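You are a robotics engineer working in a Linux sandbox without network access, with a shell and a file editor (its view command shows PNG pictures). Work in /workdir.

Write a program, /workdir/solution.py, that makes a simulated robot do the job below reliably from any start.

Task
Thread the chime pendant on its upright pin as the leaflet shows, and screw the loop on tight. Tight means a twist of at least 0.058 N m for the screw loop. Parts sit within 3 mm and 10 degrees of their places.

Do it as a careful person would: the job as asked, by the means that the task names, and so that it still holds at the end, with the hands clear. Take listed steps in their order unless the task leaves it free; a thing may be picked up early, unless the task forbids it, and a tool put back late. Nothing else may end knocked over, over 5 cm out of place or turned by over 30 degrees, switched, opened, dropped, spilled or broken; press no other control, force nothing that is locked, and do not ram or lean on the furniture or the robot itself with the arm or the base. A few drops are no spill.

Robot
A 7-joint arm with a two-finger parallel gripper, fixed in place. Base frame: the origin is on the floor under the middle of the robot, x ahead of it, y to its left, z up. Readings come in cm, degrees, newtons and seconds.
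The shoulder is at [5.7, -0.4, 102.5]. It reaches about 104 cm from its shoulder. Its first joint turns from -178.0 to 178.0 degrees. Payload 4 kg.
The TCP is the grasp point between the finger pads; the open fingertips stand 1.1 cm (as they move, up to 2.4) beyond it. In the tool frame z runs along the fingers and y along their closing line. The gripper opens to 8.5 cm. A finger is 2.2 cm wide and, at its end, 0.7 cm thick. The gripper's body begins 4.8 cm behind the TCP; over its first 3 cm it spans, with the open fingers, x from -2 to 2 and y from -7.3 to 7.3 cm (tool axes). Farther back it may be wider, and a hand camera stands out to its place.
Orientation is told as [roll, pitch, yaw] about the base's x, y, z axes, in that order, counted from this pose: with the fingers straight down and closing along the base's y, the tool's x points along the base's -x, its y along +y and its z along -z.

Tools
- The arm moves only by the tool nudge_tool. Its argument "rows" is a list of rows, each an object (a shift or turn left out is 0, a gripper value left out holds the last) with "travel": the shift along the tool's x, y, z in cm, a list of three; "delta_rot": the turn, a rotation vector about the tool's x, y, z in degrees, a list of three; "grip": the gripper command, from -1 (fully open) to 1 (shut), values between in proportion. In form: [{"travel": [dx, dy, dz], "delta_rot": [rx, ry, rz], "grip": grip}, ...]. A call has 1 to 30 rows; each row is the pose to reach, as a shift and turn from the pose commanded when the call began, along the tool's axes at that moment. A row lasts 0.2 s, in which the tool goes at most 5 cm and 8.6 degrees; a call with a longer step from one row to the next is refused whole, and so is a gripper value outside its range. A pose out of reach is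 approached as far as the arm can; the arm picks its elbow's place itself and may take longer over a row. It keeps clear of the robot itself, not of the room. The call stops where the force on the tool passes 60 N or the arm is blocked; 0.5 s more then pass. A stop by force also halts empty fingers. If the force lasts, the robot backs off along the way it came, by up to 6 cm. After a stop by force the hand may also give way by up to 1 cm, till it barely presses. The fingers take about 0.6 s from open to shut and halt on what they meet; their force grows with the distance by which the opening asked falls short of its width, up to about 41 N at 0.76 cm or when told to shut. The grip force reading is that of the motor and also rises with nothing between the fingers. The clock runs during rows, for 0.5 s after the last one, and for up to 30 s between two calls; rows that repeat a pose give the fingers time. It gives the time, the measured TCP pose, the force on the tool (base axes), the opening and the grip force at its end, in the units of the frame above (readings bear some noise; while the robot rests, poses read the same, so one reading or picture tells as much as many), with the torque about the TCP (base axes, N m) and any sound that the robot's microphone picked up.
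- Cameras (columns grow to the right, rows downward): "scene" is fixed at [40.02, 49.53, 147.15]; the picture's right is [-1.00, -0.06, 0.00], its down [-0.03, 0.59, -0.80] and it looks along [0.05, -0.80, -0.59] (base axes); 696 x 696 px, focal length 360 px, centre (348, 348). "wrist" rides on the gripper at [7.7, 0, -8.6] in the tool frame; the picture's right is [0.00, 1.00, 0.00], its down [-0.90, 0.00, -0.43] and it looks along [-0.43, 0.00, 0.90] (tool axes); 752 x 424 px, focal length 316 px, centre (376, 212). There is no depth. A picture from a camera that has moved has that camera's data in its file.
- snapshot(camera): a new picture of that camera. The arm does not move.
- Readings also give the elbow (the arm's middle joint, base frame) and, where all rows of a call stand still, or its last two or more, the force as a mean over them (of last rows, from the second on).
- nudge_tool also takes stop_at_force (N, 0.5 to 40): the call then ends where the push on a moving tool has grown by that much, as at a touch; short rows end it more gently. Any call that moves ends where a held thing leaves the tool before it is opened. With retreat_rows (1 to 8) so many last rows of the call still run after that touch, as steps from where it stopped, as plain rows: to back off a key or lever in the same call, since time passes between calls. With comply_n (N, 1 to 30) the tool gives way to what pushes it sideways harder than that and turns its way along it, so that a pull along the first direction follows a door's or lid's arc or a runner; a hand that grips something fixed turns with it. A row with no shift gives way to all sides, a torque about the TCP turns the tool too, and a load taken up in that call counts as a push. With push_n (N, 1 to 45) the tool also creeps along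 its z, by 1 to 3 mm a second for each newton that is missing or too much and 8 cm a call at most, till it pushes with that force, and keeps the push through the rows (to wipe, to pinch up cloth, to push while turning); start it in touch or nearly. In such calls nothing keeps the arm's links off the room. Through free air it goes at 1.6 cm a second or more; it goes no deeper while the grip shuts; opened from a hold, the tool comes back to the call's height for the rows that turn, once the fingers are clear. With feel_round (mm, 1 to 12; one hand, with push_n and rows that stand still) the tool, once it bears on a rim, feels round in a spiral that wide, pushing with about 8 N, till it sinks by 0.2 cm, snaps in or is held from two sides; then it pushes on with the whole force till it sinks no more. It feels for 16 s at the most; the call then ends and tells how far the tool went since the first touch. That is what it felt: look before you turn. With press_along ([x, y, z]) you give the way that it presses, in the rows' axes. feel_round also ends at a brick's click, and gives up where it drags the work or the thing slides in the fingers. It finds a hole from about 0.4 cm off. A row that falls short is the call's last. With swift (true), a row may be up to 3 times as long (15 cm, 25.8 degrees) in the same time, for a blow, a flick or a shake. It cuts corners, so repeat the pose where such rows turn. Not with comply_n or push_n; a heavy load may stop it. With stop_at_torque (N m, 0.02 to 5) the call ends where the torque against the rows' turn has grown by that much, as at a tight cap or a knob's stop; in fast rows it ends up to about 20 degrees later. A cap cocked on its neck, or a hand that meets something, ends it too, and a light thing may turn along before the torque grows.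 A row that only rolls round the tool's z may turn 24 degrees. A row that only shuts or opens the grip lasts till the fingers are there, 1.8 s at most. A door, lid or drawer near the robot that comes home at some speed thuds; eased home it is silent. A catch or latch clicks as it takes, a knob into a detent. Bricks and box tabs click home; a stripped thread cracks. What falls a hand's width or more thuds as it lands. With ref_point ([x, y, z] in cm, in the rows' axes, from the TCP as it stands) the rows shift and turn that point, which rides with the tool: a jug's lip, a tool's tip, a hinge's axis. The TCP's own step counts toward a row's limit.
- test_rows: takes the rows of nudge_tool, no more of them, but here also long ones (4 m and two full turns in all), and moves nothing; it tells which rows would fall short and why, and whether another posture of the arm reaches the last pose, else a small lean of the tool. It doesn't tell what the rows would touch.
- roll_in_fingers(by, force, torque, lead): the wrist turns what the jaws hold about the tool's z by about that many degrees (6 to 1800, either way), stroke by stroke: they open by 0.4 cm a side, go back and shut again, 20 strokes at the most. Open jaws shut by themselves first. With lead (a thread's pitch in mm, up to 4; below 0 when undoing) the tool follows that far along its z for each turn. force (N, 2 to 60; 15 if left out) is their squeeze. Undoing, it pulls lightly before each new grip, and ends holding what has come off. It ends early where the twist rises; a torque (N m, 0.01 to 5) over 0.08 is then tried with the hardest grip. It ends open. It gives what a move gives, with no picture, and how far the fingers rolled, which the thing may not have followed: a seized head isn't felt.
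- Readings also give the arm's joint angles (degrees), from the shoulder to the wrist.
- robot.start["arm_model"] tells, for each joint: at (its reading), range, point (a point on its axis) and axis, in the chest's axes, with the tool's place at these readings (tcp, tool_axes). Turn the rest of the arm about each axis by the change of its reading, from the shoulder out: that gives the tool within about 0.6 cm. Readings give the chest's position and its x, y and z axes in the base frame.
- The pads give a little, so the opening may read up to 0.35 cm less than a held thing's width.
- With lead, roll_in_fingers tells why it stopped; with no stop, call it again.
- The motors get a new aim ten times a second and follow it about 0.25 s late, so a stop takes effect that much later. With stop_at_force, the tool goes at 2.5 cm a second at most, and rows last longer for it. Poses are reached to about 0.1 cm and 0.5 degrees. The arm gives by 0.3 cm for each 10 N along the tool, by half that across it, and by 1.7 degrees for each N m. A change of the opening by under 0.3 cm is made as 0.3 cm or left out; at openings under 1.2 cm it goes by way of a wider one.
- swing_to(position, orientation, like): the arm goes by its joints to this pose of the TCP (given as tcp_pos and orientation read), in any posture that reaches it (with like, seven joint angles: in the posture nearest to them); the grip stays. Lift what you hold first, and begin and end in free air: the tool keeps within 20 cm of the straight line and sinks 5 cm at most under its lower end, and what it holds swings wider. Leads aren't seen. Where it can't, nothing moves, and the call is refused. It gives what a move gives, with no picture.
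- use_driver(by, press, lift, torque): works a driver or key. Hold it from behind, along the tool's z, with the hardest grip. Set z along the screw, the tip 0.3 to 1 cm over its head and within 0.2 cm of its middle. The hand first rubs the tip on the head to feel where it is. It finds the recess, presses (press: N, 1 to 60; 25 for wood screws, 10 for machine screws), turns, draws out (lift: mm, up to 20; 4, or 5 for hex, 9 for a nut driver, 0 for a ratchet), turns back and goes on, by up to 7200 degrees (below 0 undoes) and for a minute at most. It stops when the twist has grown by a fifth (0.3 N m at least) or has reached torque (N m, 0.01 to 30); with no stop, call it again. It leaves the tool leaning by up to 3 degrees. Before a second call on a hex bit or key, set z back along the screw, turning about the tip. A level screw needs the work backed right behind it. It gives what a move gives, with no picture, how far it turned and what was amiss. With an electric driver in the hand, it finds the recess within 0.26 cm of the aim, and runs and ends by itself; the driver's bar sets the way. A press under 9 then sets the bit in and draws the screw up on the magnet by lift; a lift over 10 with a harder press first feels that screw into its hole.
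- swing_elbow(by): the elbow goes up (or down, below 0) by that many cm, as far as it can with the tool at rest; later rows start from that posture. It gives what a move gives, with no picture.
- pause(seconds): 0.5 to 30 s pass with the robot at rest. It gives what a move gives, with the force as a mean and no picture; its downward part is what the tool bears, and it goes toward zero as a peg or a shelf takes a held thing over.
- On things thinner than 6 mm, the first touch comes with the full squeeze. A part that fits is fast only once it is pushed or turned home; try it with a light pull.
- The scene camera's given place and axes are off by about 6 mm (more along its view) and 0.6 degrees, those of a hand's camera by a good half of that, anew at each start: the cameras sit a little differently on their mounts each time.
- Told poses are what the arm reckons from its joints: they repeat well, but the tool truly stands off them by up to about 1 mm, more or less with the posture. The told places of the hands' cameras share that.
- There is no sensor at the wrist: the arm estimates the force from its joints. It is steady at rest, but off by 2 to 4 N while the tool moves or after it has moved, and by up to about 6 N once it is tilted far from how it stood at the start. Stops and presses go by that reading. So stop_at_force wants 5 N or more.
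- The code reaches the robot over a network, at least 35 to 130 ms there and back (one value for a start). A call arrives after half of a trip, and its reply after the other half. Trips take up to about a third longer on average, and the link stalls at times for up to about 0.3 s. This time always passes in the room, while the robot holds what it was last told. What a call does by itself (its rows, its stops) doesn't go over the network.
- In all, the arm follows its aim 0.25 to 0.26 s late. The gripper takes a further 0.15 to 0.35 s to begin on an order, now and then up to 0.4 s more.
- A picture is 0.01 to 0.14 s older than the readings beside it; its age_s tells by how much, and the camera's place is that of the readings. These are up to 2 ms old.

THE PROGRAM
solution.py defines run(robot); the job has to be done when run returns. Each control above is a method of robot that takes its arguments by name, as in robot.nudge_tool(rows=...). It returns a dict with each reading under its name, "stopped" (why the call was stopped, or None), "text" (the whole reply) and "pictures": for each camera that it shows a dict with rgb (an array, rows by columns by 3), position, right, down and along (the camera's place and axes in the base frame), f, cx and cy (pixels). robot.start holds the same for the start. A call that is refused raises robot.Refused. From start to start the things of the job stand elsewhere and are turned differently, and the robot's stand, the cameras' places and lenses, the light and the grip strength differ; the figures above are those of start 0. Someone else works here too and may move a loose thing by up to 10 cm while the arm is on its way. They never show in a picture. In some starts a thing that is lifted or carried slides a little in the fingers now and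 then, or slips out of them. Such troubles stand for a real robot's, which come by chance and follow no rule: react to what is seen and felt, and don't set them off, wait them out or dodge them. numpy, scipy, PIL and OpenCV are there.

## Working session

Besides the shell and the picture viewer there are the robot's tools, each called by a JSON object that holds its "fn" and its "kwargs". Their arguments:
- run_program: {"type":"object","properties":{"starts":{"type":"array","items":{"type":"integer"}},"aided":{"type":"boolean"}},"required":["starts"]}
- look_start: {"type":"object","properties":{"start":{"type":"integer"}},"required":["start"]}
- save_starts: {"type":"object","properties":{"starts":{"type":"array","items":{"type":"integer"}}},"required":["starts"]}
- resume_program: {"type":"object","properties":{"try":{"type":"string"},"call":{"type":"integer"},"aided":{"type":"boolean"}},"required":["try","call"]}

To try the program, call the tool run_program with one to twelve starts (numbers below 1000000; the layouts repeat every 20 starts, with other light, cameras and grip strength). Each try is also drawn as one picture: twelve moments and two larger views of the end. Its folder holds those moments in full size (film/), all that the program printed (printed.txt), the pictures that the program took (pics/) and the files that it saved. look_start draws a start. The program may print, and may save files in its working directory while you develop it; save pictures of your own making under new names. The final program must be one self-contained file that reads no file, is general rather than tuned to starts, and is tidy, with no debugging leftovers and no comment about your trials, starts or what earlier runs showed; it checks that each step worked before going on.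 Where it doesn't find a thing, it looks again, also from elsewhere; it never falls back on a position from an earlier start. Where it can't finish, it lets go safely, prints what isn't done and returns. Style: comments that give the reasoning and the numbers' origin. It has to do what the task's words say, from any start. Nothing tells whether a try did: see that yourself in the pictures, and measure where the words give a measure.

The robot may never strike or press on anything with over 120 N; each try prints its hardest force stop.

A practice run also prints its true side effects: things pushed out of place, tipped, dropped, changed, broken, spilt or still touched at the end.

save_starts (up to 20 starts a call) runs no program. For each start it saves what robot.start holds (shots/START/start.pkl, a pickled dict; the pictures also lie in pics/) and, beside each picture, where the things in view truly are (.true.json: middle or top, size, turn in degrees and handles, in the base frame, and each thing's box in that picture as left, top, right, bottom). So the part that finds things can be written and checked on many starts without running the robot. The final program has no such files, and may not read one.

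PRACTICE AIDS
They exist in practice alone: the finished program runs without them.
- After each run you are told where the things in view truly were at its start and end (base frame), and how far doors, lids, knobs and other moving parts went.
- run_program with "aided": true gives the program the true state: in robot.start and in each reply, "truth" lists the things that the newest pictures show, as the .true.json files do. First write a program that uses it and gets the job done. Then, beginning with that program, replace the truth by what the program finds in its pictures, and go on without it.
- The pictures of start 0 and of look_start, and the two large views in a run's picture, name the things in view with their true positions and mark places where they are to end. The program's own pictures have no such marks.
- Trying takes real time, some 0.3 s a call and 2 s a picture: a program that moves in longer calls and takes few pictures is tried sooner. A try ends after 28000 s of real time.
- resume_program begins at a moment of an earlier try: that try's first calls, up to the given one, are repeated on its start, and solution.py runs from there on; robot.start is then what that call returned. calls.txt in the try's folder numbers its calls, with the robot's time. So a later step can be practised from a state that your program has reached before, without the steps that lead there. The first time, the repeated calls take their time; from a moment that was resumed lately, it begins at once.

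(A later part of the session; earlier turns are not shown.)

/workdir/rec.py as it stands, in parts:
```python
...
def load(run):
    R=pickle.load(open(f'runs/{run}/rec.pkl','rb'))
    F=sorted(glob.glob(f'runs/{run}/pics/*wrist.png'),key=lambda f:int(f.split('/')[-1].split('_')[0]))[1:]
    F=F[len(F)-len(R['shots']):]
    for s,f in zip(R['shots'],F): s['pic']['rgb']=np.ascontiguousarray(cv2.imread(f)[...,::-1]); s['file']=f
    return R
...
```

```bash
cd /workdir; cat p3_job.py
```

```text
# ------------------------------------------------------------------ the job

SIGHT = turn(Y, -12) @ Z    # in the tool frame: the middle of the picture rows above the fingers
CRUISE = 15.2               # TCP height over the felt at which fingers and load clear the pin
LOW = 6.6                   # and at which they clear the loose parts, and the palm the pin
TIGHT = 0.058               # N m, as the task asks
FLIP = (-40, 80)            # pitches at which a dome is taken and let go so that it falls over
PITCHES = (0, 8, -8, 12, -12, 17, -17, 25, -25, FLIP[0])

# Stations of the camera: the place along the board that it looks at, then heading, pitch and roll.
# Turns reveal the camera's sideways error, tilts the one along the tool.
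SURVEY = [(-16, 35, 0, 0), (-15, 55, -10, -20), (-10, 30, -20, 0), (0, 25, 0, 0), (6, 25, -20, 0),
          (16, 25, -12, 18), (17, 25, -5, 0), (15, 70, 0, 0), (0, 90, -10, -15), (-12, 135, 0, 0)]
CLOSE_UP = [(0, 30, 0, 0), (0, 65, -12, -18), (0, 30, -18, 18), (0, 120, 0, -15)]
FAR_SIDE = [(0, 190, 0, 0), (0, 250, 0, 0), (0, 310, -12, 0)]
AROUND_PIN = [(0, 45, 0, 0), (0, 90, 0, 0), (0, 135, 0, 0)]


def levelling_pitch(held):
    """The pitch that stands a part upright, given in the tool frame."""
    return np.degrees(np.arctan2(held.rot[0, 2], -held.rot[2, 2]))


def threadable(held, skew=0.1):
    """Whether the arm can bring a part upright onto the pin, with its axis at most so skew to the jaws."""
    pitch = levelling_pitch(held)
    return abs(held.rot[1, 2]) < skew and (abs(pitch) < 1 if held.kind.wide else -40 < pitch < 110)


class Job:
    def __init__(self, robot):
        self.robot, self.arm = robot, Arm(robot)
        self.board = self.pin = None
        self.mount, self.drift = np.zeros(6), np.zeros(3)
        self.loose = []       # the parts still to be threaded, where they were last seen
        self.fixed = None     # points on the pin, its block, the parts' posts and the leaflet
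        self.done = 0         # steps of the leaflet that are finished
        self.held = None      # the part in the fingers, in the tool frame
        self.gripped = None   # that part where it was gripped, and the view of it then
        self.set_pitch = 0    # the pitch at which that part is to be put down, should it come to that
        self.misses = 0       # how often the fingers have missed the present part

    # ---- looking

    def view(self, picture=None):
        return View(picture or self.arm.picture(), self.mount, self.drift, self.board.balance)

    def tour(self, centre, distance, stations):
        """Takes the camera to each station in turn, or as near as the arm gets."""
        arm, board = self.arm, self.board
        arm.rise(board.z + CRUISE)
        for along, *angles in stations:
            target = centre + turn(Z, board.yaw) @ Y * along
            rot = arm.attitude(target, *angles)
            position = target - rot @ (CAMERA + distance * SIGHT)
            position[2] = max(position[2], board.z + CRUISE)
            for position, rot in [*arm.halfway(position, rot), (position, rot)]:
                arm.move(position, rot=rot, opening=8.5)
            yield arm.picture()

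    def overview(self):
        """A picture of the whole board: looks down in front of the robot, then to either side."""
        arm = self.arm
        high = arm.shoulder[2] + 18
        arm.move(at_height(arm.aim, max(arm.aim[2], high)))
        # In this posture the elbow is up, and the last joint is in its middle at a heading of 180.
        arm.note(self.robot.swing_to(position=[42, 0, high], orientation=[0, 0, 25],
                                     like=[0, 10, 0, 80, 0, 90, -155]))
        for azimuth, pitch in ((0, -5), (-20, -15), (0, -25), (15, -8), (35, -15), (-40, -8), (-65, -15), (60, -15)):
            position = at_height(arm.shoulder + turn(Z, azimuth) @ X * 35, high)
            arm.move(position, rot=attitude(azimuth + 18, pitch), opening=0.5)    # open fingers hide more
            picture = arm.picture()
            if self.board_in(picture):
                return picture
        raise Failure('the bead board was not found')

    def board_in(self, picture):
        """The board as a picture shows it; once it is known, it can only have slid on the table."""
        board = find_board(View(picture, self.mount, self.drift))
        return None if board and self.board and abs(board.z - self.board.z) > 3 else board

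    def prepare(self, overview):
        """Calibrates the hand camera, and finds the pin and the parts that are still to be threaded."""
        arm, kinds, pictures, axes, offsets = self.arm, self.wanted(), [], [], []
        self.board = self.board_in(overview)
        for distance in (27, 24, 31):
            for picture in self.tour(self.board.centre, distance, SURVEY):
                pictures.append(picture)
                axes.append(np.c_[arm.rot, X, Y])
                offsets.append(picture['position'] - arm.position)
            # The camera's told place is the TCP, plus a vector in the tool, plus a level drift.
            self.drift[:2] = np.linalg.lstsq(np.vstack(axes), np.hstack(offsets), rcond=None)[0][3:]
            self.mount, features = calibrate(pictures)
            self.board = board = self.board_in(overview) or self.board
            views = [self.view(picture) for picture in pictures]
            self.pin = Part(PIN_TIP, board.centre + PIN_TOP * Z, np.eye(3))
            shaft = [replace(self.pin, centre=board.centre + z * Z) for z in np.arange(BLOCK_TOP, 5, 0.4)]
            self.loose = find_parts(kinds, views, board, shaft + self.threaded())
            # The parts stand on posts of one height, so together they tell the felt's height best.
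            board.centre[2] = np.median([board.z] * 2 + [p.bottom - POST_TOP for p in self.loose])
            self.pin = find_pin(views, board)
            if self.pin and len(self.loose) == len(kinds):
                break
        if not self.pin:
            raise Failure('the pin was not found')
        self.loose = [rested(part, views, board) for part in self.loose]
        foot = at_height(self.pin.centre, board.z)
        block = foot + grid(BLOCK_TOP * Z, BLOCK_SIZE / 2, 0.5).reshape(-1, 3) @ turn(Z, -board.yaw)
        pin = [foot + circle(0.3, z, 4) for z in np.arange(PIN_TOP + 0.3, BLOCK_TOP, -1)]
        # Band and cap lie on bars as wide as a post and 4.8 long, across the board.
        posts = [at_height(p.centre, board.z) + circle(POST.width / 2, POST_TOP, 8) + shift for p in self.loose
                 for shift in lattice((turn(Z, board.yaw) @ X, 2 * (p.kind in (BAND, CAP)), 0.5))]
        self.fixed = np.vstack([block, *pin, *posts, find_leaflet(features, board)])
        log('board', self.board, 'pin', self.pin.centre, round(self.pin.score, 2), 'mount', self.mount, self.drift, len(pictures), len(self.loose))

    def check_board(self):
        """If the board has been pushed, everything on it has to be found anew."""
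        overview = self.overview()
        board = self.board_in(overview)
        if apart(board.centre, self.board.centre) > 0.6 or abs(board.yaw - self.board.yaw) > 1.5:
            self.prepare(overview)

    def search(self, kind, near):
        """Finds a missing part: close to where it was, else anywhere on and around the board."""
        def look(centre, distance, stations, count):
            views = [self.view(p) for p in self.tour(at_height(centre, self.board.z), distance, stations)]
            parts = find_parts([kind] * count, views, self.board, self.loose + self.threaded(), fallen=True)
            return [rested(part, views, self.board) for part in parts]

        def close_up(place):    # what is threaded hides things next to it, so there the camera goes all round
            return look(place, 24, CLOSE_UP + FAR_SIDE * bool(apart(place, self.pin.centre) < 7), 1)

        def places():
            if near is not None:
                yield near
            for distance in (27, 38):
                yield from (p.centre for p in look(self.board.centre, distance, SURVEY, 3))

        doubtful = []
        for place in places():
            found = close_up(place)
            if found and apart(found[0].centre, place) > 5:    # the fit is best in the pictures' middle
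                found = close_up(found[0].centre)
            for p in found: log('found', kind.name, p.centre, round(p.tilt), p.rot[:, 2], round(p.score, 2))
            if found and found[0].score > SURE:
                return found[0]
            doubtful += found
        if not doubtful:
            raise Failure(f'a {kind.name} was not found')
        return max(doubtful, key=lambda p: p.score)

    def seek_hole(self, ball):
        """Looks at a fallen ball from all round, as far as there is room, till its hole shows well."""
        arm, position, best = self.arm, at_height(ball.centre, self.board.z + LOW), replace(ball, score=0)
        for heading in range(20, 341, 64):
            rot = arm.attitude(position, heading)
            if best.score < 0.35 and hand_gap(self.obstacles(), position, rot, BALL.width) > 0.5 \
                    and arm.reaches(position, rot):
                self.approach(position, rot, BALL.width + PLAY)
                view = self.view()
                best = max(best, by_hole(fit(ball, [view], (X, Y), 0.3), view), key=lambda p: p.score)
                log('hole', heading, round(best.score, 2), round(best.tilt), best.rot[:, 2], end='; ')
        return replace(ball, rot=np.eye(3) if best.upright else best.rot)

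    def wanted(self):
        return [kind for kind, _, _ in LEAFLET[self.done:]]

    def on_pin(self, kind, foot):
        return Part(kind, at_height(self.pin.centre, self.board.z + foot + kind.height / 2), np.eye(3))

    def threaded(self):
        return [self.on_pin(kind, foot) for kind, foot, _ in LEAFLET[:self.done]]

    def seen_at(self, place):
        """A part as it is seen at its place on the pin, or None. A wide one may hang askew there."""
        kind, views = place.kind, []
        for picture in itertools.chain([None], self.tour(place.centre, 20, AROUND_PIN)):
            view = self.view(picture)
            views.append(view)
            seen = fit(place, [view], (X, Y), 0.2, (X, Y)) if kind.wide else fit(place, [view], (Z,), 1.0)
            log('seat', seen.centre - place.centre, round(seen.tilt), round(seen.score, 2), has_colour(seen, [view]))
            if (seen.score > (SURE if kind.wide else CLEAR) and length(seen.centre - place.centre) < 0.45
                    and has_colour(seen, [view])):
                return seen
        seen = examine(kind, views, place.centre, True) if kind.wide else None
        if seen: log('askew?', seen.centre - place.centre, round(seen.tilt), round(seen.score, 2))
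        if seen and not seen.overturned and length(seen.centre - place.centre) < (2 if kind is BAND else 0.45):
            return seen
        return None

    # ---- picking up and putting down

    def obstacles(self):
        return np.vstack([self.fixed, *[p.rims()[::2] for p in self.loose + self.threaded()]])

    def plan_grip(self, part):
        """A pose in which the hand takes the part and touches nothing else, and its pitch.

        Best is straight down, with the jaws square to the part's axis: so it can be threaded as it is.
        Next to the pin or the block, the hand may have to lean or use the edge of its pads.
        """
        arm, board, kind, axis = self.arm, self.board, part.kind, part.rot[:, 2]
        # Where the pads take it, how deep that lies in them, and how much of the depth they can do without.
        contact, depth, spare = part.point(kind.toe + 0.3), 0.3, min(0.4 * kind.height, 0.4)
        if not part.upright and not kind.wide:
            contact, depth, spare = part.centre, 0.55, 0.5
        tip, jaw = fingertip(kind.width), kind.width / 2 + 0.3
        ends = lattice((X, 1.1, 0.275), (Y, jaw, jaw)) + tip * Z
        felt = grid(at_height(contact, board.z - 0.3), 4, 0.4)
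        points = np.vstack([self.obstacles(), felt[board.margin(felt) > -0.2]])
        away = apart(points, part.centre)
        points = points[(away < 15) & ((away > kind.width / 2) | (points[:, 2] > part.centre[2] + 1))]
        square = (bearing(axis) - arm.azimuth(contact) + np.array([0, 180])) % 360
        headings = [h for h in (*np.arange(20, 341, 10), *square) if 12 < h < 348]
        plans = []
        for heading, pitch, offset in itertools.product(headings, PITCHES, (0, 0.4, -0.4, 0.75, -0.75)):
            rot = arm.attitude(contact, heading, pitch)
            position = contact - rot @ [offset, 0, tip - depth]
            tips = position + ends @ rot.T
            ground = board.ground(tips)    # what stands higher than the part's own footing is an obstacle
            raised = np.max((ground + 0.08 - tips[:, 2])[ground < part.bottom + 0.8], initial=0)
            if raised > spare:
                continue
            position += raised * rot[:, 2] / rot[2, 2]
            if part.overturned:
                fitting = pitch == FLIP[0]
            else:
                fitting = pitch == offset == 0 and threadable(part.relative(position, rot))
            gap = min(hand_gap(points, position, rot, kind.width), 0.3)
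            cost = (300 * (not fitting) - 1000 * gap + 200 * (raised + kind.wide * abs(axis @ rot[:, 1]))
                    + abs(pitch) + 20 * abs(offset) + heading / 20)
            plans.append((cost, gap, position, rot, pitch, raised))
        for _, gap, position, rot, pitch, raised in sorted(plans, key=lambda plan: plan[0])[:60]:
            if gap > -0.15 and arm.reaches(position, rot):
                log('plan', round(gap, 2), round(arm.heading(position, rot)), pitch, ((contact - position) @ rot)[0].round(2), round(raised, 2), end=' ')
                return position, rot, pitch
        raise Failure(f'the {kind.name} lies where the fingers can not take it')

    def approach(self, position, rot, opening=None):
        """Over the pin's height to a pose."""
        arm, cruise = self.arm, self.board.z + CRUISE
        if leaning(rot) or leaning(arm.rot):    # the wrist may hang lower than the fingers
            cruise += 4
        elif self.held:    # and so may a part that is held aslant
            cruise = max(cruise, self.pin.centre[2] + 1 - self.held.moved(0 * Z, arm.rot).bottom)
        arm.rise(cruise)
        arm.travel(at_height(position, max(position[2], cruise)), rot, opening, step=2 if self.held else 3.5)
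        if position[2] < cruise:
            arm.travel(position)

    def cornered(self, part):
        """Whether a small part lies too close beside the block to be gripped."""
        along, out = np.sort(np.abs(self.board.local(part.centre)[:2])) - BLOCK_SIZE / 2
        return not part.kind.wide and along < 1 and 0.3 < out < part.kind.width / 2 + 0.6 + self.misses % 2

    def sweep(self, part):
        """Pushes a part along the block's side into the open, with the shut fingers leaning away from the pin."""
< truncated lines 260-296 >
...y_hole(seen, view)
            log('hole', round(hole.score, 2), round(hole.tilt), hole.rot[:, 2], end=' ')
            seen = replace(seen, rot=np.eye(3) if hole.upright else hole.rot)
            fitting = pitch == 0 and hole.score > 0.2 and threadable(seen.relative(position, rot), 0.25)
        arm.travel(position - (kind.height + 0.3) * rot[:, 2])
        if not arm.feel(position):
            raise Mishap('something is in the way of the fingers')
        self.held = seen.relative(arm.position, rot)
        self.held.centre[1] = 0    # the jaws push it to their middle
        self.set_pitch = FLIP[1] if pitch == FLIP[0] and part.overturned else pitch
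        arm.grip(kind.width - 0.3)
        if arm.reply['grip_force'] < 12:    # N; usually that gives about 18
            arm.grip(0)
        # The pads give by 0.05. A small part that lies may be taken by its ends, but never the pin instead of it.
        slack = 0.11 if fitting else 0.3 if kind.wide else 0.75 * kind.width
        if not self.holding() or abs(arm.opening - kind.width) > slack:
            self.misses += 1
            self.release()
            raise Mishap('the fingers did not close on its width')
        view, seen = self.view(), self.held.moved(arm.position, rot)
        if kind is not LOOP:    # which mirrors the fingers and so loses its outline
            seen = fit(seen, [view], (X, Y), 0.3)
        self.held, self.gripped = seen.relative(arm.position, rot), (seen, view)
        log('grip', self.held.centre, round(self.held.score, 2), arm.opening, round(arm.reply['grip_force']), end=' ')
        if abs(self.held.centre[0]) > 0.4 or not fitting:
            raise Mishap('it has to be set down for a better grip')

    def holding(self):
        """Empty fingers either reach the opening asked and go slack, or shut altogether."""
        return self.held is not None and self.arm.reply['grip_force'] > 5 and self.arm.opening > 0.2

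    def lift(self):
        """Eases the held part off whatever it is on, and raises it over the loose parts."""
        self.arm.travel(self.arm.aim + 1.2 * Z, step=0.5)
        self.withdraw(LOW)

    def withdraw(self, height=CRUISE):
        """Up to a height over the felt; a leaning hand first backs out along its fingers."""
        arm = self.arm
        if leaning(arm.rot) and arm.position[2] < self.board.z + height:
            arm.travel(arm.aim - 4 * arm.aim_rot[:, 2])
        arm.rise(self.board.z + height)

    def carry(self, position, rot):
        self.approach(position, rot)
        if not self.holding():
            raise Mishap('it slipped out of the fingers')

    def release(self):
        if self.held:
            self.arm.grip(self.held.kind.width + 0.6)
        self.held = None
        self.withdraw()

    def working(self, point, pitch):
        """The hand's attitude for threading and putting down: the camera looks along the board.

        The more the fingers are raised, the more they point outward, to keep the wrist within its range.
        """
        return self.arm.attitude(point, 90 + pitch / 4.5, pitch)

    def put_down(self):
        """Sets the held part on the felt where it has the most room; returns where."""
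        arm, board, points, plans = self.arm, self.board, self.obstacles(), []
        width = self.held.kind.width
        spots = grid(board.centre, 24, 1.0).reshape(-1, 3)
        for spot in spots[(board.margin(spots) > 2) & (apart(spots, arm.shoulder) < 63)]:
            rot = self.working(spot, self.set_pitch)
            part = self.held.moved(0 * Z, rot)
            # The lowest of the part, the pads' corners, and the wrist's and the camera's with 1 cm to spare.
            corners = [(1.1, 0, fingertip(width)), (-1.1, 0, fingertip(width)), (-7.5, 0, -7.3), (11.7, 0, -7.3)]
            position = at_height(spot - part.centre, board.z - min(part.bottom - 0.05, (corners @ rot[2]).min() - 0.12))
            room = min(apart(points, spot).min(), board.margin(spot), apart(spot, self.pin.centre) - 6,
                       hand_gap(points, position, rot, width) + 3)
            plans.append((room, spot, position, rot))
        _, spot, position, rot = max(plans, key=lambda plan: plan[0])
        self.lift()
        self.carry(position + 1.5 * Z, rot)
        arm.feel(position, step=0.2)
        self.release()
        return spot

    def recover(self):
        """Empties the hand; returns where the part is likely to be."""
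        if self.holding():
            with contextlib.suppress(Mishap):
                return self.put_down()
        near = self.arm.position
        self.release()
        return near

    # ---- threading

    def check_grip(self, view):
        moved = slide(*self.gripped, view)
        log(f'slide {moved:.2f}', end=' ')
        if abs(moved) > 0.11:    # the measure's own error stays under that
            raise Mishap('it moved in the fingers')

    def thread(self, depth):
        """Brings the held part's hole over the pin's tip and sinks it so far onto it.

        Returns the TCP at which the foot is level with the tip, and right above its place.
        """
        arm, held, kind = self.arm, self.held, self.held.kind
        part, view = self.gripped
        in_camera = part.relative(view.eye, view.rot)
        axis = held.rot[:, 2]
        pitch = min(levelling_pitch(held), 95)    # more brings the wrist too low
        rot = self.working(self.pin.centre, pitch) @ turn(np.cross(axis, unit(axis * [1, 0, 1])), np.degrees(1))
        if leaning(rot):    # the arm's reckoning differs in this posture, so two views take the tip's height anew
            stations = [self.pin.centre - rot @ (3, side, 5) for side in (-2.5, 2.5)]
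        else:    # right above the pin, just so high that the camera sees the tip past the part's near edge
            hang, share = held.point(0)[2], kind.width / 2 / CAMERA[0]
            stations = [self.pin.centre + Z * (hang + (share * (hang - CAMERA[2]) + 0.4) / (1 - share))]
        self.lift()
        along = self.board.local(arm.position)[1] - self.board.local(self.pin.centre)[1]
        if abs(along) > 6:    # stay low as long as can be, so that a fall would be short and end on bare felt
            arm.travel(at_height(self.pin.centre + turn(Z, self.board.yaw) @ Y * np.sign(along) * 7, arm.aim[2]), step=2)
        self.carry(stations[0], rot)
        views = [self.view()]
        for station in stations[1:]:
            arm.travel(station)
            views.append(self.view())
        self.check_grip(views[-1])
        tip = fit(self.pin, views, (X, Y, Z)[:len(views) + 1], 0.3)
        log('pitch', round(pitch), 'tip', (tip.centre - self.pin.centre), round(tip.score, 2), end=' ')
        target = (tip if tip.score > CLEAR else self.pin).centre
        level = arm.position + target - in_camera.moved(views[-1].eye, views[-1].rot).point(kind.mouth)
        if leaning(rot):
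            arm.rise(level[2] + 1.5)
            arm.travel(level + 1.5 * Z)
        arm.settle(level + 0.3 * Z)
        if not arm.feel(at_height(arm.aim, level[2] - depth), step=0.15):
            raise Mishap('it met the tip of the pin')
        self.check_grip(self.view())
        if kind in (BAND, CAP):    # these have to meet the rim below, which has play, on a pin that may lean
            below = fit([p for p in self.threaded() if p.kind.wide][-1], views, (X, Y, Z), 0.3)
            log('below', below.centre - target, round(below.score, 2), end=' ')
            level = level + at_height(below.centre - target, 0) * (below.score > SURE)
        return level + kind.mouth * Z

    def slide_down(self, level, foot, gap):
        """Takes the part down the pin till it is home, or as far as the hand can follow."""
        arm, lean = self.arm, abs(self.arm.aim_rot[2, 0])
        if leaning(arm.rot):    # the pads' edges stand out below the part, and the wrist hangs low
            z = max(level[2] - PIN_TOP + foot + gap + lean, level[2] - 2.5)
        else:    # the pin's tip nears the palm
            z = max(level[2] - PIN_TOP + foot + gap, self.pin.centre[2] - PALM + 0.4)
        goal = at_height(level, min(z, arm.aim[2]))
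        if not arm.feel(goal, step=0.5):    # if it binds lower down, it slides on by itself when let go
            if arm.position[2] > max(z, level[2] - 1) + 0.2:
                raise Mishap('it does not slide down the pin')
        elif self.held.kind.wide:
            arm.settle(goal)
        self.check_grip(self.view())    # one that has missed the pin is turned aside by it
        self.release()

    def nudge(self, dome, place):
        """Pushes the high side of a dome off the rim that it has caught on, by shutting the jaws along its lean."""
        arm, kind, way = self.arm, dome.kind, unit(at_height(dome.rot[:, 2], 0))
        # The fingertips stay above that rim.
        position = at_height(dome.centre + 0.13 * way, place.point(kind.toe + 0.35)[2] + fingertip(kind.width))
        heading = 30 + (bearing(way) - arm.azimuth(position) + 60) % 180
        self.approach(position + 2 * Z, arm.attitude(position, heading), kind.width + PLAY)
        if arm.feel(position):
            arm.grip(kind.width + 0.05)
            arm.grip(kind.width + PLAY)
        self.withdraw()

    def seated(self, kind, foot):
        """Whether a part is in its place. A band that isn't counts as loose again, to be lifted off."""
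        place = self.on_pin(kind, foot)
        for _ in range(8):
            seen = self.seen_at(place)
            if not seen or seen.tilt < 4:    # caught on a rim, it leans by 6 degrees or more; the fit errs by 2
                return bool(seen)
            if kind is BAND:
                self.loose.append(seen)
                return False
            self.nudge(seen, place)
        raise Failure(f'the {kind.name} stays askew on the pin')

    def screw(self, level, foot):
        """Runs the loop down its thread by its barrel, which slips in the fingers once it is snug."""
        arm = self.arm
        if leaning(arm.rot):    # it stays on the tip by itself while the hand comes round to above it
            self.release()
            level = self.pin.centre + (LOOP.toe + fingertip(LOOP.width)) * Z
            self.approach(level + 2 * Z, self.working(level, 0), LOOP.width + PLAY)
            self.view()
            arm.settle(level - 0.3 * Z)
        home = level[2] - PIN_TOP + foot
        for _ in range(6):    # it takes about six turns of 0.7 mm
            arm.note(self.robot.roll_in_fingers(by=720, force=15, torque=0.07, lead=0.7))
            snug = 'rose' in arm.reply['text']
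            log('\nroll', arm.position - at_height(level, home), arm.reply['orientation'], snug, arm.reply['t'], end=' ')
            arm.travel(at_height(level, max(arm.position[2], home)), self.working(level, 0), LOOP.width + 1)
            if snug:
                break
        self.release()
        return level

    def tighten(self, level, foot):
        """Turns the loop by its flat eye, as with a spanner, till the twist is measured to be enough."""
        arm, place = self.arm, self.on_pin(LOOP, foot).centre
        loop = examine(LOOP, [self.view(p) for p in self.tour(place, 17, AROUND_PIN)], place, False)
        log('\neye', loop and (loop.centre - place, loop.spin, loop.score))
        spin = loop.spin if loop else 0    # failing that, the jaws line the eye up as they shut
        position = at_height(level, self.board.z + foot + 1.1 + fingertip(0.3))    # the barrel ends at 0.8
        heading, twists = 120 + (spin - arm.azimuth(place) - 120) % 180, []
        self.approach(position + 2 * Z, arm.attitude(place, heading), LOOP.width + 1)
        arm.settle(position)
        for _ in range(14):
            if heading < 35:
                heading += 180
                arm.travel(position, arm.attitude(place, heading))
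            arm.grip(0)
            shut = arm.opening
            if shut < 0.15:
                raise Mishap('the fingers closed on nothing')
            heading -= 15    # adds about 0.02 N m
            arm.move(position, rot=arm.attitude(place, heading))
            # The torque reading has an offset, so what counts is how it drops when the fingers let go.
            twist, pried = arm.twist(), arm.opening > shut + 0.2
            arm.grip(LOOP.width + 1)
            twists.append(twist - arm.twist())
            log(f'twist {twists[-1]:.3f} {shut} {pried:d}', end='; ')
            # One reading may be off by 0.1, so three count, and only after a quarter turn. An eye 1.2 wide
            # that pries apart jaws of 15 N or more bears over 0.1 N m, and would follow them no further.
            if pried or len(twists) >= 6 and np.median(twists[-3:]) > 1.35 * TIGHT:
                self.withdraw()
                return
        raise Failure('the loop did not come tight')

    def next_part(self, kind, near):
        """Takes a part of this kind off the list, unless one is missing: that is looked for first."""
        if sum(p.kind is kind for p in self.loose) < self.wanted().count(kind):
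            self.check_board()
        same = [p for p in self.loose if p.kind is kind]
        if len(same) < self.wanted().count(kind):
            part = self.search(kind, near)
            return self.seek_hole(part) if kind is BALL else part
        self.loose.remove(same[0])
        return same[0]

    def add(self, kind, foot, gap):
        """One step of the leaflet, begun anew after any mishap."""
        near, self.misses = None, 0
        for _ in range(10):
            try:
                self.pick(self.next_part(kind, near))
                if kind is LOOP:
                    self.tighten(self.screw(self.thread(0.3), foot), foot)
                    return
                self.slide_down(self.thread(0.5), foot, gap)
                near = self.pin.centre
            except Mishap as mishap:
                print(f'Step {self.done + 1}, {kind.name}: {mishap}.')
                log(f'\nMISHAP {len(self.robot.calls)} {mishap}')
                near = self.recover()
            if apart(near, self.pin.centre) < 4 and kind is not LOOP and self.seated(kind, foot):
                return
        raise Failure(f'the {kind.name} could not be brought to its place')


def log(*a, **k):
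    with open('log.txt', 'a') as f:
        print(*a, **k, file=f)


def run(robot):
    job = Job(robot)
    try:
        job.prepare(job.overview())
        for step in LEAFLET:
            job.add(*step)
            job.done += 1
        print('The pendant is threaded and its loop is tight.')
    except (Failure, Mishap, robot.Refused) as failure:
        print(f'Stopped: {failure}. Not done:', ', '.join(kind.name for kind in job.wanted()))
        with contextlib.suppress(Failure, Mishap, robot.Refused):
            if job.pin:
                job.recover()
            else:    # the hand is empty
                job.arm.rise(job.arm.position[2] + 10)
```

```bash
cd /workdir; cat dbg.py; cat near.py; cat drop.py; for d in 028_start47 028_start49 028_start46; do echo == $d; tail -n 45 runs/$d/log.txt | cut -c1-260; done
```

```text
# ---- development recorder
import pickle as _pk, sys as _sys
_run = run
class _Rec:
    def __init__(s, r): s._r = r; s.start = r.start; s.Refused = r.Refused; s.shots = []; s.last = r.start; s.calls = []
    def __getattr__(s, n):
        f = getattr(s._r, n)
        def g(**k):
            r = f(**k); fr = _sys._getframe(1); st = []
            while fr and fr.f_code.co_name != 'run': st.append(fr.f_code.co_name); fr = fr.f_back
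            where = '<'.join(x for x in st if not x.startswith('<'))
            if n == 'snapshot':
                s.shots.append(dict(name=where, step=getattr(JOB[0], 'done', None) if JOB else None, pic={a: b for a, b in r['pictures']['wrist'].items() if a != 'rgb'}, truth=r.get('truth'), last={a: b for a, b in s.last.items() if a not in ('pictures', 'truth')}, call=len(s.calls) + 1))
            else:
                s.last = r
                if r.get('stopped'): log('  stop', len(s.calls) + 1, where, r['tcp_pos'], r['force'], r['width'], r['stopped'][:60])
            s.calls.append((n, where, k, {a: b for a, b in r.items() if a != 'pictures'}))
            return r
        return g
JOB = []
_init = Job.__init__
def _i(self, robot): JOB.append(self); _init(self, robot)
Job.__init__ = _i
_move = Arm.move
def _m(self, *p, **k):
    ok = _move(self, *p, **k)
    if not ok and not self.reply['stopped']: log('  short', len(self.robot.calls), np.round(p[-1], 1), self.position, self.reply['orientation'], self.reply['joint angles'])
    return ok
Arm.move = _m
def run(robot):
    np.set_printoptions(suppress=True, linewidth=200, precision=2)
    rec = _Rec(robot)
    try: _run(rec)
    finally:
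        j = JOB[0]
        _pk.dump(dict(shots=rec.shots, calls=rec.calls, mount=getattr(j, 'mount', None), drift=getattr(j, 'drift', None), board=(lambda b: b and (b.centre, b.yaw, b.balance))(getattr(j, 'board', None))), open('rec.pkl', 'wb'))


# ---- deliberate drops beside the block for practice
_th = Job.thread; _dr = set(); _rng = []
def _t(self, depth):
    if self.held.kind.wide or self.done in _dr or leaning(self.arm.rot): return _th(self, depth)
    _dr.add(self.done)
    if not _rng: _rng.append(np.random.default_rng(int(abs(self.mount).sum() * 1e6) + __SEED__))
    r = _rng[0]
    d = turn(Z, 90 * r.integers(4)) @ [r.uniform(2.75, 3.1), r.uniform(-1.5, 1.5), 0]
    self.lift()
    p = at_height(self.pin.centre + d, self.board.z + CRUISE)
    self.carry(p, self.working(p, 0))
    self.arm.travel(p - 1.5 * Z)
    self.arm.grip(self.held.kind.width + 0.6); self.held = None
    log('\nDROP at', d)
    raise Mishap('dropped')
Job.thread = _t


# ---- deliberate drops for practice
DROPS = __DROPS__
_st = dict(rng=None, dropped=set(), count=None)
_ga = _Rec.__getattr__
def _g(s, n):
    g = _ga(s, n)
    if n != 'nudge_tool': return g
    def h(**k):
        j = JOB[0]; rows = k['rows']
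        if j.held is None or j.done not in DROPS or j.done in _st['dropped'] or 'travel' not in rows[0] or 'stop_at_force' in k: return g(**k)
        if _st['rng'] is None: _st['rng'] = np.random.default_rng(int(abs(j.mount).sum() * 1e6) + __SEED__)
        if _st['count'] is None: _st['count'] = int(_st['rng'].integers(0, __MAXROW__))
        if _st['count'] >= len(rows):
            _st['count'] -= len(rows); return g(**k)
        i = _st['count']; _st['count'] = None; _st['dropped'].add(j.done)
        rows[i] = dict(rows[i], grip=grip_command(j.held.kind.width + 0.5))
        r = dict(g(rows=rows[:i + 4])); r['stopped'] = 'the held thing left the tool'
        log('\nDROP', j.held.kind.name, 'at', np.round(np.array(r['tcp_pos']) - at_height(j.pin.centre, j.board.z), 1))
        j.held = None
        return r
    return h
_Rec.__getattr__ = _g
== 028_start47
  short 245 [ 55.5 -12.1 110.5] [ 55.42 -12.04 110.55] [4.7, 17.3, 32.3] [-3.2, 42.7, 19.2, 35.8, -2.8, 117.7, -130.2]
  short 246 [ 55.5 -12.1 110.5] [ 55.42 -12.   110.58] [4.2, 17.3, 29.8] [-3.2, 42.8, 19.7, 35.7, -3.4, 117.9, -132.4]
  short 247 [ 55.5 -12.1 110.5] [ 55.31 -12.07 110.61] [3.6, 17.3, 27.6] [-4.0, 42.4, 17.4, 36.1, -2.0, 117.6, -135.2]

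MISHAP 247 the arm could not get to where it was needed
  short 248 [ 55.3 -12.1 120.5] [ 55.3  -12.05 110.82] [3.5, 17.2, 27.6] [-5.0, 42.3, 14.3, 35.7, -0.1, 117.8, -136.1]
found fluted spacer [53.52 -9.92 91.51] 0 [0. 0. 1.] 1.68
sweep 3.09 0.17 13.3 14 0.36   short 270 [ 55.5 -12.1 110.5] [ 55.47 -12.12 110.51] [4.7, 17.3, 33.9] [-6.1, 42.5, 9.1, 35.7, 3.7, 117.4, -131.8]
  short 271 [ 55.5 -12.1 110.5] [ 55.46 -12.04 110.57] [4.2, 17.4, 31.4] [-6.0, 42.5, 9.7, 35.6, 3.1, 117.6, -134.0]
  short 272 [ 55.5 -12.1 110.5] [ 55.45 -12.1  110.7 ] [3.6, 17.0, 29.2] [-6.1, 42.1, 10.1, 36.0, 2.5, 117.2, -136.0]
  short 273 [ 55.5 -12.1 110.5] [ 55.45 -12.08 110.69] [3.1, 17.0, 27.1] [-6.0, 42.1, 10.5, 35.9, 2.2, 117.3, -137.9]

MISHAP 273 the arm could not get to where it was needed
  short 274 [ 55.4 -12.1 120.5] [ 55.34 -12.1  110.91] [3.1, 17.0, 27.1] [-4.9, 42.0, 14.2, 35.9, 0.0, 117.5, -136.6]
found fluted spacer [53.52 -9.91 91.51] 0 [0. 0. 1.] 1.7
sweep 3.1 0.17 13.3 14 0.36   short 296 [ 55.5 -12.1 110.5] [ 55.36 -12.06 110.32] [5.5, 17.5, 34.6] [-5.1, 42.7, 12.9, 36.0, 1.2, 117.6, -130.0]
  short 297 [ 55.5 -12.1 110.5] [ 55.33 -12.06 110.45] [4.4, 17.6, 31.8] [-6.2, 42.5, 9.1, 35.9, 3.6, 117.5, -133.9]
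  short 298 [ 55.5 -12.1 110.5] [ 55.35 -12.07 110.58] [3.8, 17.2, 29.6] [-6.3, 42.1, 9.5, 36.3, 3.0, 117.1, -135.8]
  short 299 [ 55.5 -12.1 110.5] [ 55.33 -12.06 110.57] [3.3, 17.3, 27.1] [-6.2, 42.1, 10.0, 36.2, 2.5, 117.3, -138.0]

MISHAP 299 the arm could not get to where it was needed
  short 300 [ 55.3 -12.1 120.5] [ 55.31 -12.06 110.77] [3.3, 17.2, 27.1] [-5.0, 42.2, 13.8, 35.9, 0.1, 117.6, -136.7]
found fluted spacer [53.51 -9.91 91.51] 0 [0. 0. 1.] 1.72
sweep 3.09 0.17 13.3 14 0.36   short 322 [ 55.5 -12.1 110.5] [ 55.52 -12.03 110.64] [4.9, 17.1, 34.8] [-2.0, 42.8, 22.6, 35.9, -4.5, 117.5, -126.8]
  short 323 [ 55.5 -12.1 110.5] [ 55.46 -12.12 110.63] [4.4, 17.3, 32.2] [-3.3, 42.8, 19.1, 35.6, -2.6, 117.8, -130.3]
  short 324 [ 55.5 -12.1 110.5] [ 55.4  -12.12 110.78] [3.8, 16.9, 29.8] [-3.2, 42.4, 19.5, 36.1, -3.2, 117.4, -132.4]
  short 325 [ 55.5 -12.1 110.5] [ 55.4  -12.09 110.73] [3.3, 17.0, 27.6] [-3.2, 42.4, 19.9, 36.1, -3.6, 117.4, -134.3]

MISHAP 325 the arm could not get to where it was needed
  short 326 [ 55.4 -12.1 120.5] [ 55.32 -12.11 110.93] [3.3, 17.0, 27.6] [-5.0, 42.1, 14.2, 35.8, -0.1, 117.6, -136.1]
found fluted spacer [53.52 -9.93 91.51] 0 [0. 0. 1.] 1.74
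sweep 3.09 0.15 13.3 14 0.36   short 348 [ 55.5 -12.1 110.5] [ 55.47 -12.05 110.6 ] [5.1, 17.2, 34.7] [-1.9, 42.9, 23.0, 35.9, -4.8, 117.7, -126.7]
  short 349 [ 55.5 -12.1 110.5] [ 55.44 -12.09 110.63] [4.3, 17.4, 32.3] [-3.2, 42.6, 18.7, 35.9, -2.1, 117.5, -130.3]
  short 350 [ 55.5 -12.1 110.5] [ 55.43 -12.12 110.66] [3.8, 16.9, 29.7] [-3.3, 42.3, 19.1, 36.3, -2.9, 117.2, -132.6]
  short 351 [ 55.5 -12.1 110.5] [ 55.43 -12.11 110.65] [3.3, 17.0, 27.6] [-3.3, 42.3, 19.5, 36.3, -3.3, 117.2, -134.5]

MISHAP 351 the arm could not get to where it was needed
  short 352 [ 55.4 -12.1 120.5] [ 55.34 -12.07 110.87] [3.3, 17.0, 27.6] [-4.9, 42.1, 14.3, 35.9, -0.1, 117.5, -136.1]
found fluted spacer [53.51 -9.91 91.51] 0 [0. 0. 1.] 1.73
sweep 3.09 0.17 13.3 14 0.36   short 374 [ 55.5 -12.1 110.5] [ 55.53 -12.04 110.62] [4.9, 16.9, 34.8] [-2.0, 42.6, 22.7, 36.2, -4.7, 117.2, -126.6]
  short 375 [ 55.5 -12.1 110.5] [ 55.52 -12.07 110.75] [4.4, 17.0, 32.2] [-3.3, 42.6, 19.2, 35.6, -2.9, 117.7, -130.2]
  short 376 [ 55.5 -12.1 110.5] [ 55.44 -12.06 110.73] [3.9, 17.0, 29.7] [-3.2, 42.5, 19.7, 35.9, -3.3, 117.6, -132.4]
  short 377 [ 55.5 -12.1 110.5] [ 55.43 -12.07 110.73] [3.4, 17.1, 27.6] [-3.2, 42.6, 20.1, 35.8, -3.7, 117.7, -134.3]

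MISHAP 377 the arm could not get to where it was needed
== 028_start49
sweep 2.97 0.66 15.0 11 0.29   short 241 [ 65.2 -11.5 110.5] [ 61.87 -11.09 110.73] [5.0, 9.8, 65.4] [-6.6, 48.2, 2.8, 22.1, 6.6, 117.2, -103.8]
  short 242 [ 65.2 -11.5 110.5] [ 61.72 -11.06 110.55] [4.8, 10.0, 61.9] [-5.1, 48.0, 10.7, 22.9, 0.5, 117.0, -105.5]
  short 243 [ 65.2 -11.5 110.5] [ 61.68 -11.03 110.42] [4.7, 10.7, 58.7] [-5.0, 48.5, 11.2, 22.1, 0.3, 117.8, -108.6]
  short 244 [ 65.2 -11.5 110.5] [ 61.44 -11.04 110.42] [4.2, 10.9, 54.9] [-4.9, 48.0, 11.6, 23.2, -0.2, 117.3, -112.2]

MISHAP 244 the arm could not get to where it was needed
seat [ 0.    0.   -1.32] 0 0.75 False
seat [ 0.    0.   -1.18] 0 0.58 False
seat [ 0.    0.   -1.04] 0 0.66 False
seat [ 0.    0.   -1.58] 0 0.62 False
  short 252 [ 58.5  -7.1 120.5] [ 58.46  -7.02 120.09] [-0.3, 0.2, 124.8] [-7.8, 36.3, 0.1, 26.0, -0.1, 117.4, -47.4]
found carnelian bead [63.39 -9.33 91.72] 0 [0. 0. 1.] 1.44
sweep 2.97 0.65 15.0 11 0.29   short 275 [ 65.2 -11.5 110.5] [ 61.85 -11.01 110.64] [5.4, 9.6, 65.6] [-3.5, 48.3, 18.8, 22.4, -5.8, 117.4, -100.2]
  short 276 [ 65.2 -11.5 110.5] [ 61.41 -11.08 110.87] [4.0, 10.3, 55.5] [-3.4, 47.7, 19.9, 23.3, -6.7, 117.5, -109.6]
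  short 277 [ 65.2 -11.5 110.5] [ 61.23 -11.1  110.7 ] [3.6, 10.8, 52.3] [-5.1, 47.4, 11.1, 23.9, 0.1, 117.1, -114.8]
  short 278 [ 65.2 -11.5 110.5] [ 61.17 -11.03 110.5 ] [3.3, 11.4, 48.8] [-4.9, 47.9, 11.8, 23.3, -0.2, 117.7, -118.1]

MISHAP 278 the arm could not get to where it was needed
seat [ 0.    0.   -1.43] 0 0.71 False
seat [ 0.   0.  -1.3] 0 0.69 False
seat [ 0.    0.   -1.01] 0 0.68 False
seat [ 0.   0.  -0.7] 0 0.64 False
  short 286 [ 58.6  -7.1 120.5] [ 58.44  -7.11 120.09] [-0.3, 0.1, 124.8] [-8.1, 36.4, -0.7, 25.7, 0.3, 117.6, -47.5]
found carnelian bead [63.4  -9.34 91.72] 0 [0. 0. 1.] 1.39
sweep 2.97 0.64 15.0 11 0.29   short 309 [ 65.2 -11.5 110.5] [ 61.93 -11.16 110.35] [5.8, 9.4, 67.9] [-5.9, 48.4, 7.0, 22.5, 3.2, 116.9, -100.3]
  short 310 [ 65.2 -11.5 110.5] [ 61.79 -11.03 110.33] [5.6, 9.9, 64.7] [-5.7, 48.5, 7.5, 22.2, 2.9, 117.4, -103.5]
  short 311 [ 65.2 -11.5 110.5] [ 61.75 -11.06 110.25] [5.3, 10.1, 61.7] [-5.8, 48.6, 7.9, 22.2, 2.4, 117.5, -106.4]
  short 312 [ 65.2 -11.5 110.5] [ 61.58 -11.05 110.22] [4.9, 10.6, 58.0] [-5.6, 48.5, 8.5, 22.6, 2.1, 117.5, -109.9]

MISHAP 312 the arm could not get to where it was needed
seat [ 0.    0.   -1.01] 0 0.86 False
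seat [ 0.    0.   -1.35] 0 0.65 False
seat [ 0.    0.   -1.02] 0 0.77 False
seat [ 0.    0.   -1.21] 0 0.59 False
found carnelian bead [63.38 -9.33 91.72] 0 [0. 0. 1.] 1.43
sweep 2.95 0.65 15.0 11 0.29   short 343 [ 65.2 -11.5 110.5] [ 62.07 -11.09 110.51] [5.7, 9.5, 69.0] [-6.4, 48.7, 3.7, 21.5, 5.9, 117.3, -100.0]
  short 344 [ 65.2 -11.5 110.5] [ 61.82 -11.11 110.7 ] [4.6, 10.2, 62.1] [-3.5, 48.3, 18.7, 22.4, -5.4, 117.4, -103.6]
  short 345 [ 65.2 -11.5 110.5] [ 61.72 -11.07 110.56] [4.5, 10.5, 58.4] [-4.9, 48.5, 11.9, 21.8, -0.4, 117.9, -108.7]
  short 346 [ 65.2 -11.5 110.5] [ 61.54 -11.05 110.46] [4.0, 10.7, 54.6] [-4.8, 48.1, 12.4, 23.0, -0.9, 117.3, -112.3]

MISHAP 346 the arm could not get to where it was needed
seat [ 0.    0.   -1.23] 0 0.71 False
seat [ 0.    0.   -1.48] 0 0.71 False
seat [ 0.    0.   -0.97] 0 0.7 False
seat [ 0.    0.   -0.93] 0 0.65 False
== 028_start46
board Board(centre=array([55.53, -5.04, 91.2 ]), yaw=0.026032472029328346, balance=array([0.96, 0.99, 0.96])) pin [ 55.48  -4.93 102.3 ] 0.92 mount [-0.11 -0.23  0.13 -0.44  0.14  0.26] [-0.01 -0.05  0.  ] 10 12
plan 0.3 20 0 0.0 0.0 hover rnelian bead [0.01 0.01] 1.74 grip [ 0.   -0.05  2.08] 1.35 1.28 16 
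DROP at [0.5  2.93 0.  ]

MISHAP 38 dropped
seat [ 0.    0.   -1.09] 0 0.82 False
seat [ 0.    0.   -1.41] 0 0.67 False
seat [ 0.    0.   -1.31] 0 0.73 False
seat [ 0.    0.   -0.95] 0 0.65 False
found carnelian bead [56.05 -2.   91.65] 0 [0. 0. 1.] 1.56
sweep 3.03 -0.53 6.0 271 -0.24 
MISHAP 72 it had to be pushed away from the block
  short 75 [ 60.   -0.2 120.5] [ 59.86  -0.2  120.66] [1.7, -14.1, -89.9] [10.2, 37.6, 10.0, 24.2, 9.1, 117.1, 92.3]
found carnelian bead [62.21 -2.41 91.65] 0 [0. 0. 1.] 1.7
plan 0.3 250 0 0.0 0.0 hover rnelian bead [0.01 0.01] 1.73 grip [0.05 0.03 2.12] 1.35 1.28 17 slide 0.00 pitch 0 tip [ 0.01 -0.02  0.  ] 1.24 slide 0.00 slide -0.04 seat [ 0.    0.   -0.07] 0 1.6 True
plan 0.3 16 0 0.0 0.0 hover luted spacer [-0.03 -0.01] 1.79 grip [-0.09  0.01  2.29] 1.62 1.4 19 
DROP at [ 2.92 -1.43  0.  ]

MISHAP 137 dropped
seat [ 0.    0.   -0.68] 0 1.43 False
seat [ 0.    0.   -0.91] 0 1.54 False
seat [ 0.    0.   -0.94] 0 1.52 False
seat [ 0.    0.   -0.94] 0 1.46 False
found fluted spacer [58.46 -6.44 91.45] 0 [0. 0. 1.] 1.72
```

```bash
cd /workdir; sed -n 255,300p p3_job.py; cat u14.py; python - <<'E'
import pickle
s=pickle.load(open('shots/0/start.pkl','rb'))
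import pprint; pprint.pprint(s['arm_model'],width=200)
E
grep -h short runs/02[0-7]*/log.txt | awk '{print $NF}' | wc -l
```

```text
        along, out = np.sort(np.abs(self.board.local(part.centre)[:2])) - BLOCK_SIZE / 2
        return not part.kind.wide and along < 1 and 0.3 < out < part.kind.width / 2 + 0.6 + self.misses % 2

    def sweep(self, part):
        """Pushes a part along the block's side into the open, with the shut fingers leaning away from the pin."""
        arm, board, points, plans = self.arm, self.board, self.obstacles(), []
        side = board.yaw + 90 * round(bearing(board.local(part.centre)) / 90)
        axes = turn(Z, side)
        out, along, _ = (part.centre - board.centre) @ axes
        for pitch, way in itertools.product((14, -14, 17, -17, 21, -21), (1, -1)):
            rot = attitude(side + 180 * (pitch < 0), pitch)
            # The pads' inner corner keeps clear of the block, and their outer one of the felt.
            tips = [[max(out - 0.6, BLOCK_SIZE / 2 + 1.3), y, 0.05 + 1.1 * abs(rot[2, 0])]
                    for y in np.linspace(along - 2.2 * way, 4.5 * way, 8)]
            path = board.centre + tips @ axes.T - fingertip(0) * rot[:, 2]
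            gap = min(hand_gap(points, position, rot, 0) for position in path)
            if gap > -0.1 and 10 < arm.heading(path[0], rot) < 350:
                plans.append((abs(pitch) - way * along - 50 * min(gap, 0.15), path[0], path[-1], rot))
        for _, start, end, rot in sorted(plans, key=lambda plan: plan[0]):
            if arm.reaches(start, rot) and arm.reaches(end, rot):
                log('sweep', round(out, 2), round(along, 2), round(_, 1), round(arm.heading(start, rot)), rot[2, 0].round(2), end=' ')
                self.approach(start - 2.5 * rot[:, 2], rot, 0.3)
                if arm.feel(start):
                    arm.feel(end)
                raise Mishap('it had to be pushed away from the block')

    def pick(self, part):
        """Grips a part, after a last look at it from just above."""
        arm, kind = self.arm, part.kind
        if self.cornered(part):
            self.sweep(part)
        position, rot, pitch = self.plan_grip(part)
        self.approach(position - (5 if pitch else 3.5) * rot[:, 2], rot, kind.width + PLAY)
        view = self.view()
        seen = fit(part, [view], (X, Y), 0.5, () if part.upright or kind is BALL else (X, Y))
        log('hover', kind.name[-12:], (seen.centre - part.centre)[:2], round(seen.score, 2), end=' ')
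        if seen.score < CLEAR or apart(seen.centre, part.centre) > 0.3:
            raise Mishap('it is not where it was')
        position = position + seen.centre - part.centre - min(0.1 * self.misses, 0.2) * Z    # in case they were too high
        fitting = pitch == 0 and threadable(part.relative(position, rot))
        if kind is BALL:
            hole = by_hole(seen, view)
            log('hole', round(hole.score, 2), round(hole.tilt), hole.rot[:, 2], end=' ')
            seen = replace(seen, rot=np.eye(3) if hole.upright else hole.rot)
            fitting = pitch == 0 and hole.score > 0.2 and threadable(seen.relative(position, rot), 0.25)
        arm.travel(position - (kind.height + 0.3) * rot[:, 2])
from u13 import *
class Done(Exception): pass
for px in (50.5,65.5):
  for done in (1,8):
    j=job(px,done); j.approach=lambda *a:(_ for _ in ()).throw(Done())
    for s in range(4):
        for t in (-1.5,0.3):
            try: j.sweep(Part(LAPIS,j.board.centre+turn(Z,90*s)@[2.7,t,.45],np.eye(3))); print('none',end=' | ')
            except Done: print(*L[-1][3:],end=' | ')
    print()
{'at': [-36.83, 4.28, 23.17, 72.89, -1.71, 103.01, -119.94],
 'axis': [[0.0, 0.0, 1.0], [0.5995, 0.8004, 0.0], [-0.0597, 0.0447, -0.9972], [0.8651, 0.5007, -0.0294], [-0.4935, 0.8394, -0.2279], [0.8621, 0.5068, -0.0003], [-0.0012, 0.0026, 1.0]],
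 'point': [[6.0, 0.0, -12.84], [5.68, -0.43, 0.0], [6.55, -1.88, 20.98], [8.36, -2.5, 41.94], [19.2, -19.68, 46.67], [24.44, -28.56, 49.09], [24.48, -28.6, 32.34]],
 'range': [[-175.0, 175.0], [-126.0, 126.0], [-175.0, 175.0], [2.0, 145.0], [-175.0, 175.0], [-117.0, 117.0], [-175.0, 175.0]],
 'slides': [False, False, False, False, False, False, False],
 'tcp': [24.49, -28.63, 18.14],
 'tool_axes': [[-1.0, -0.0089, -0.0011], [-0.0089, 1.0, -0.0027], [0.0012, -0.0026, -1.0]]}
69
```

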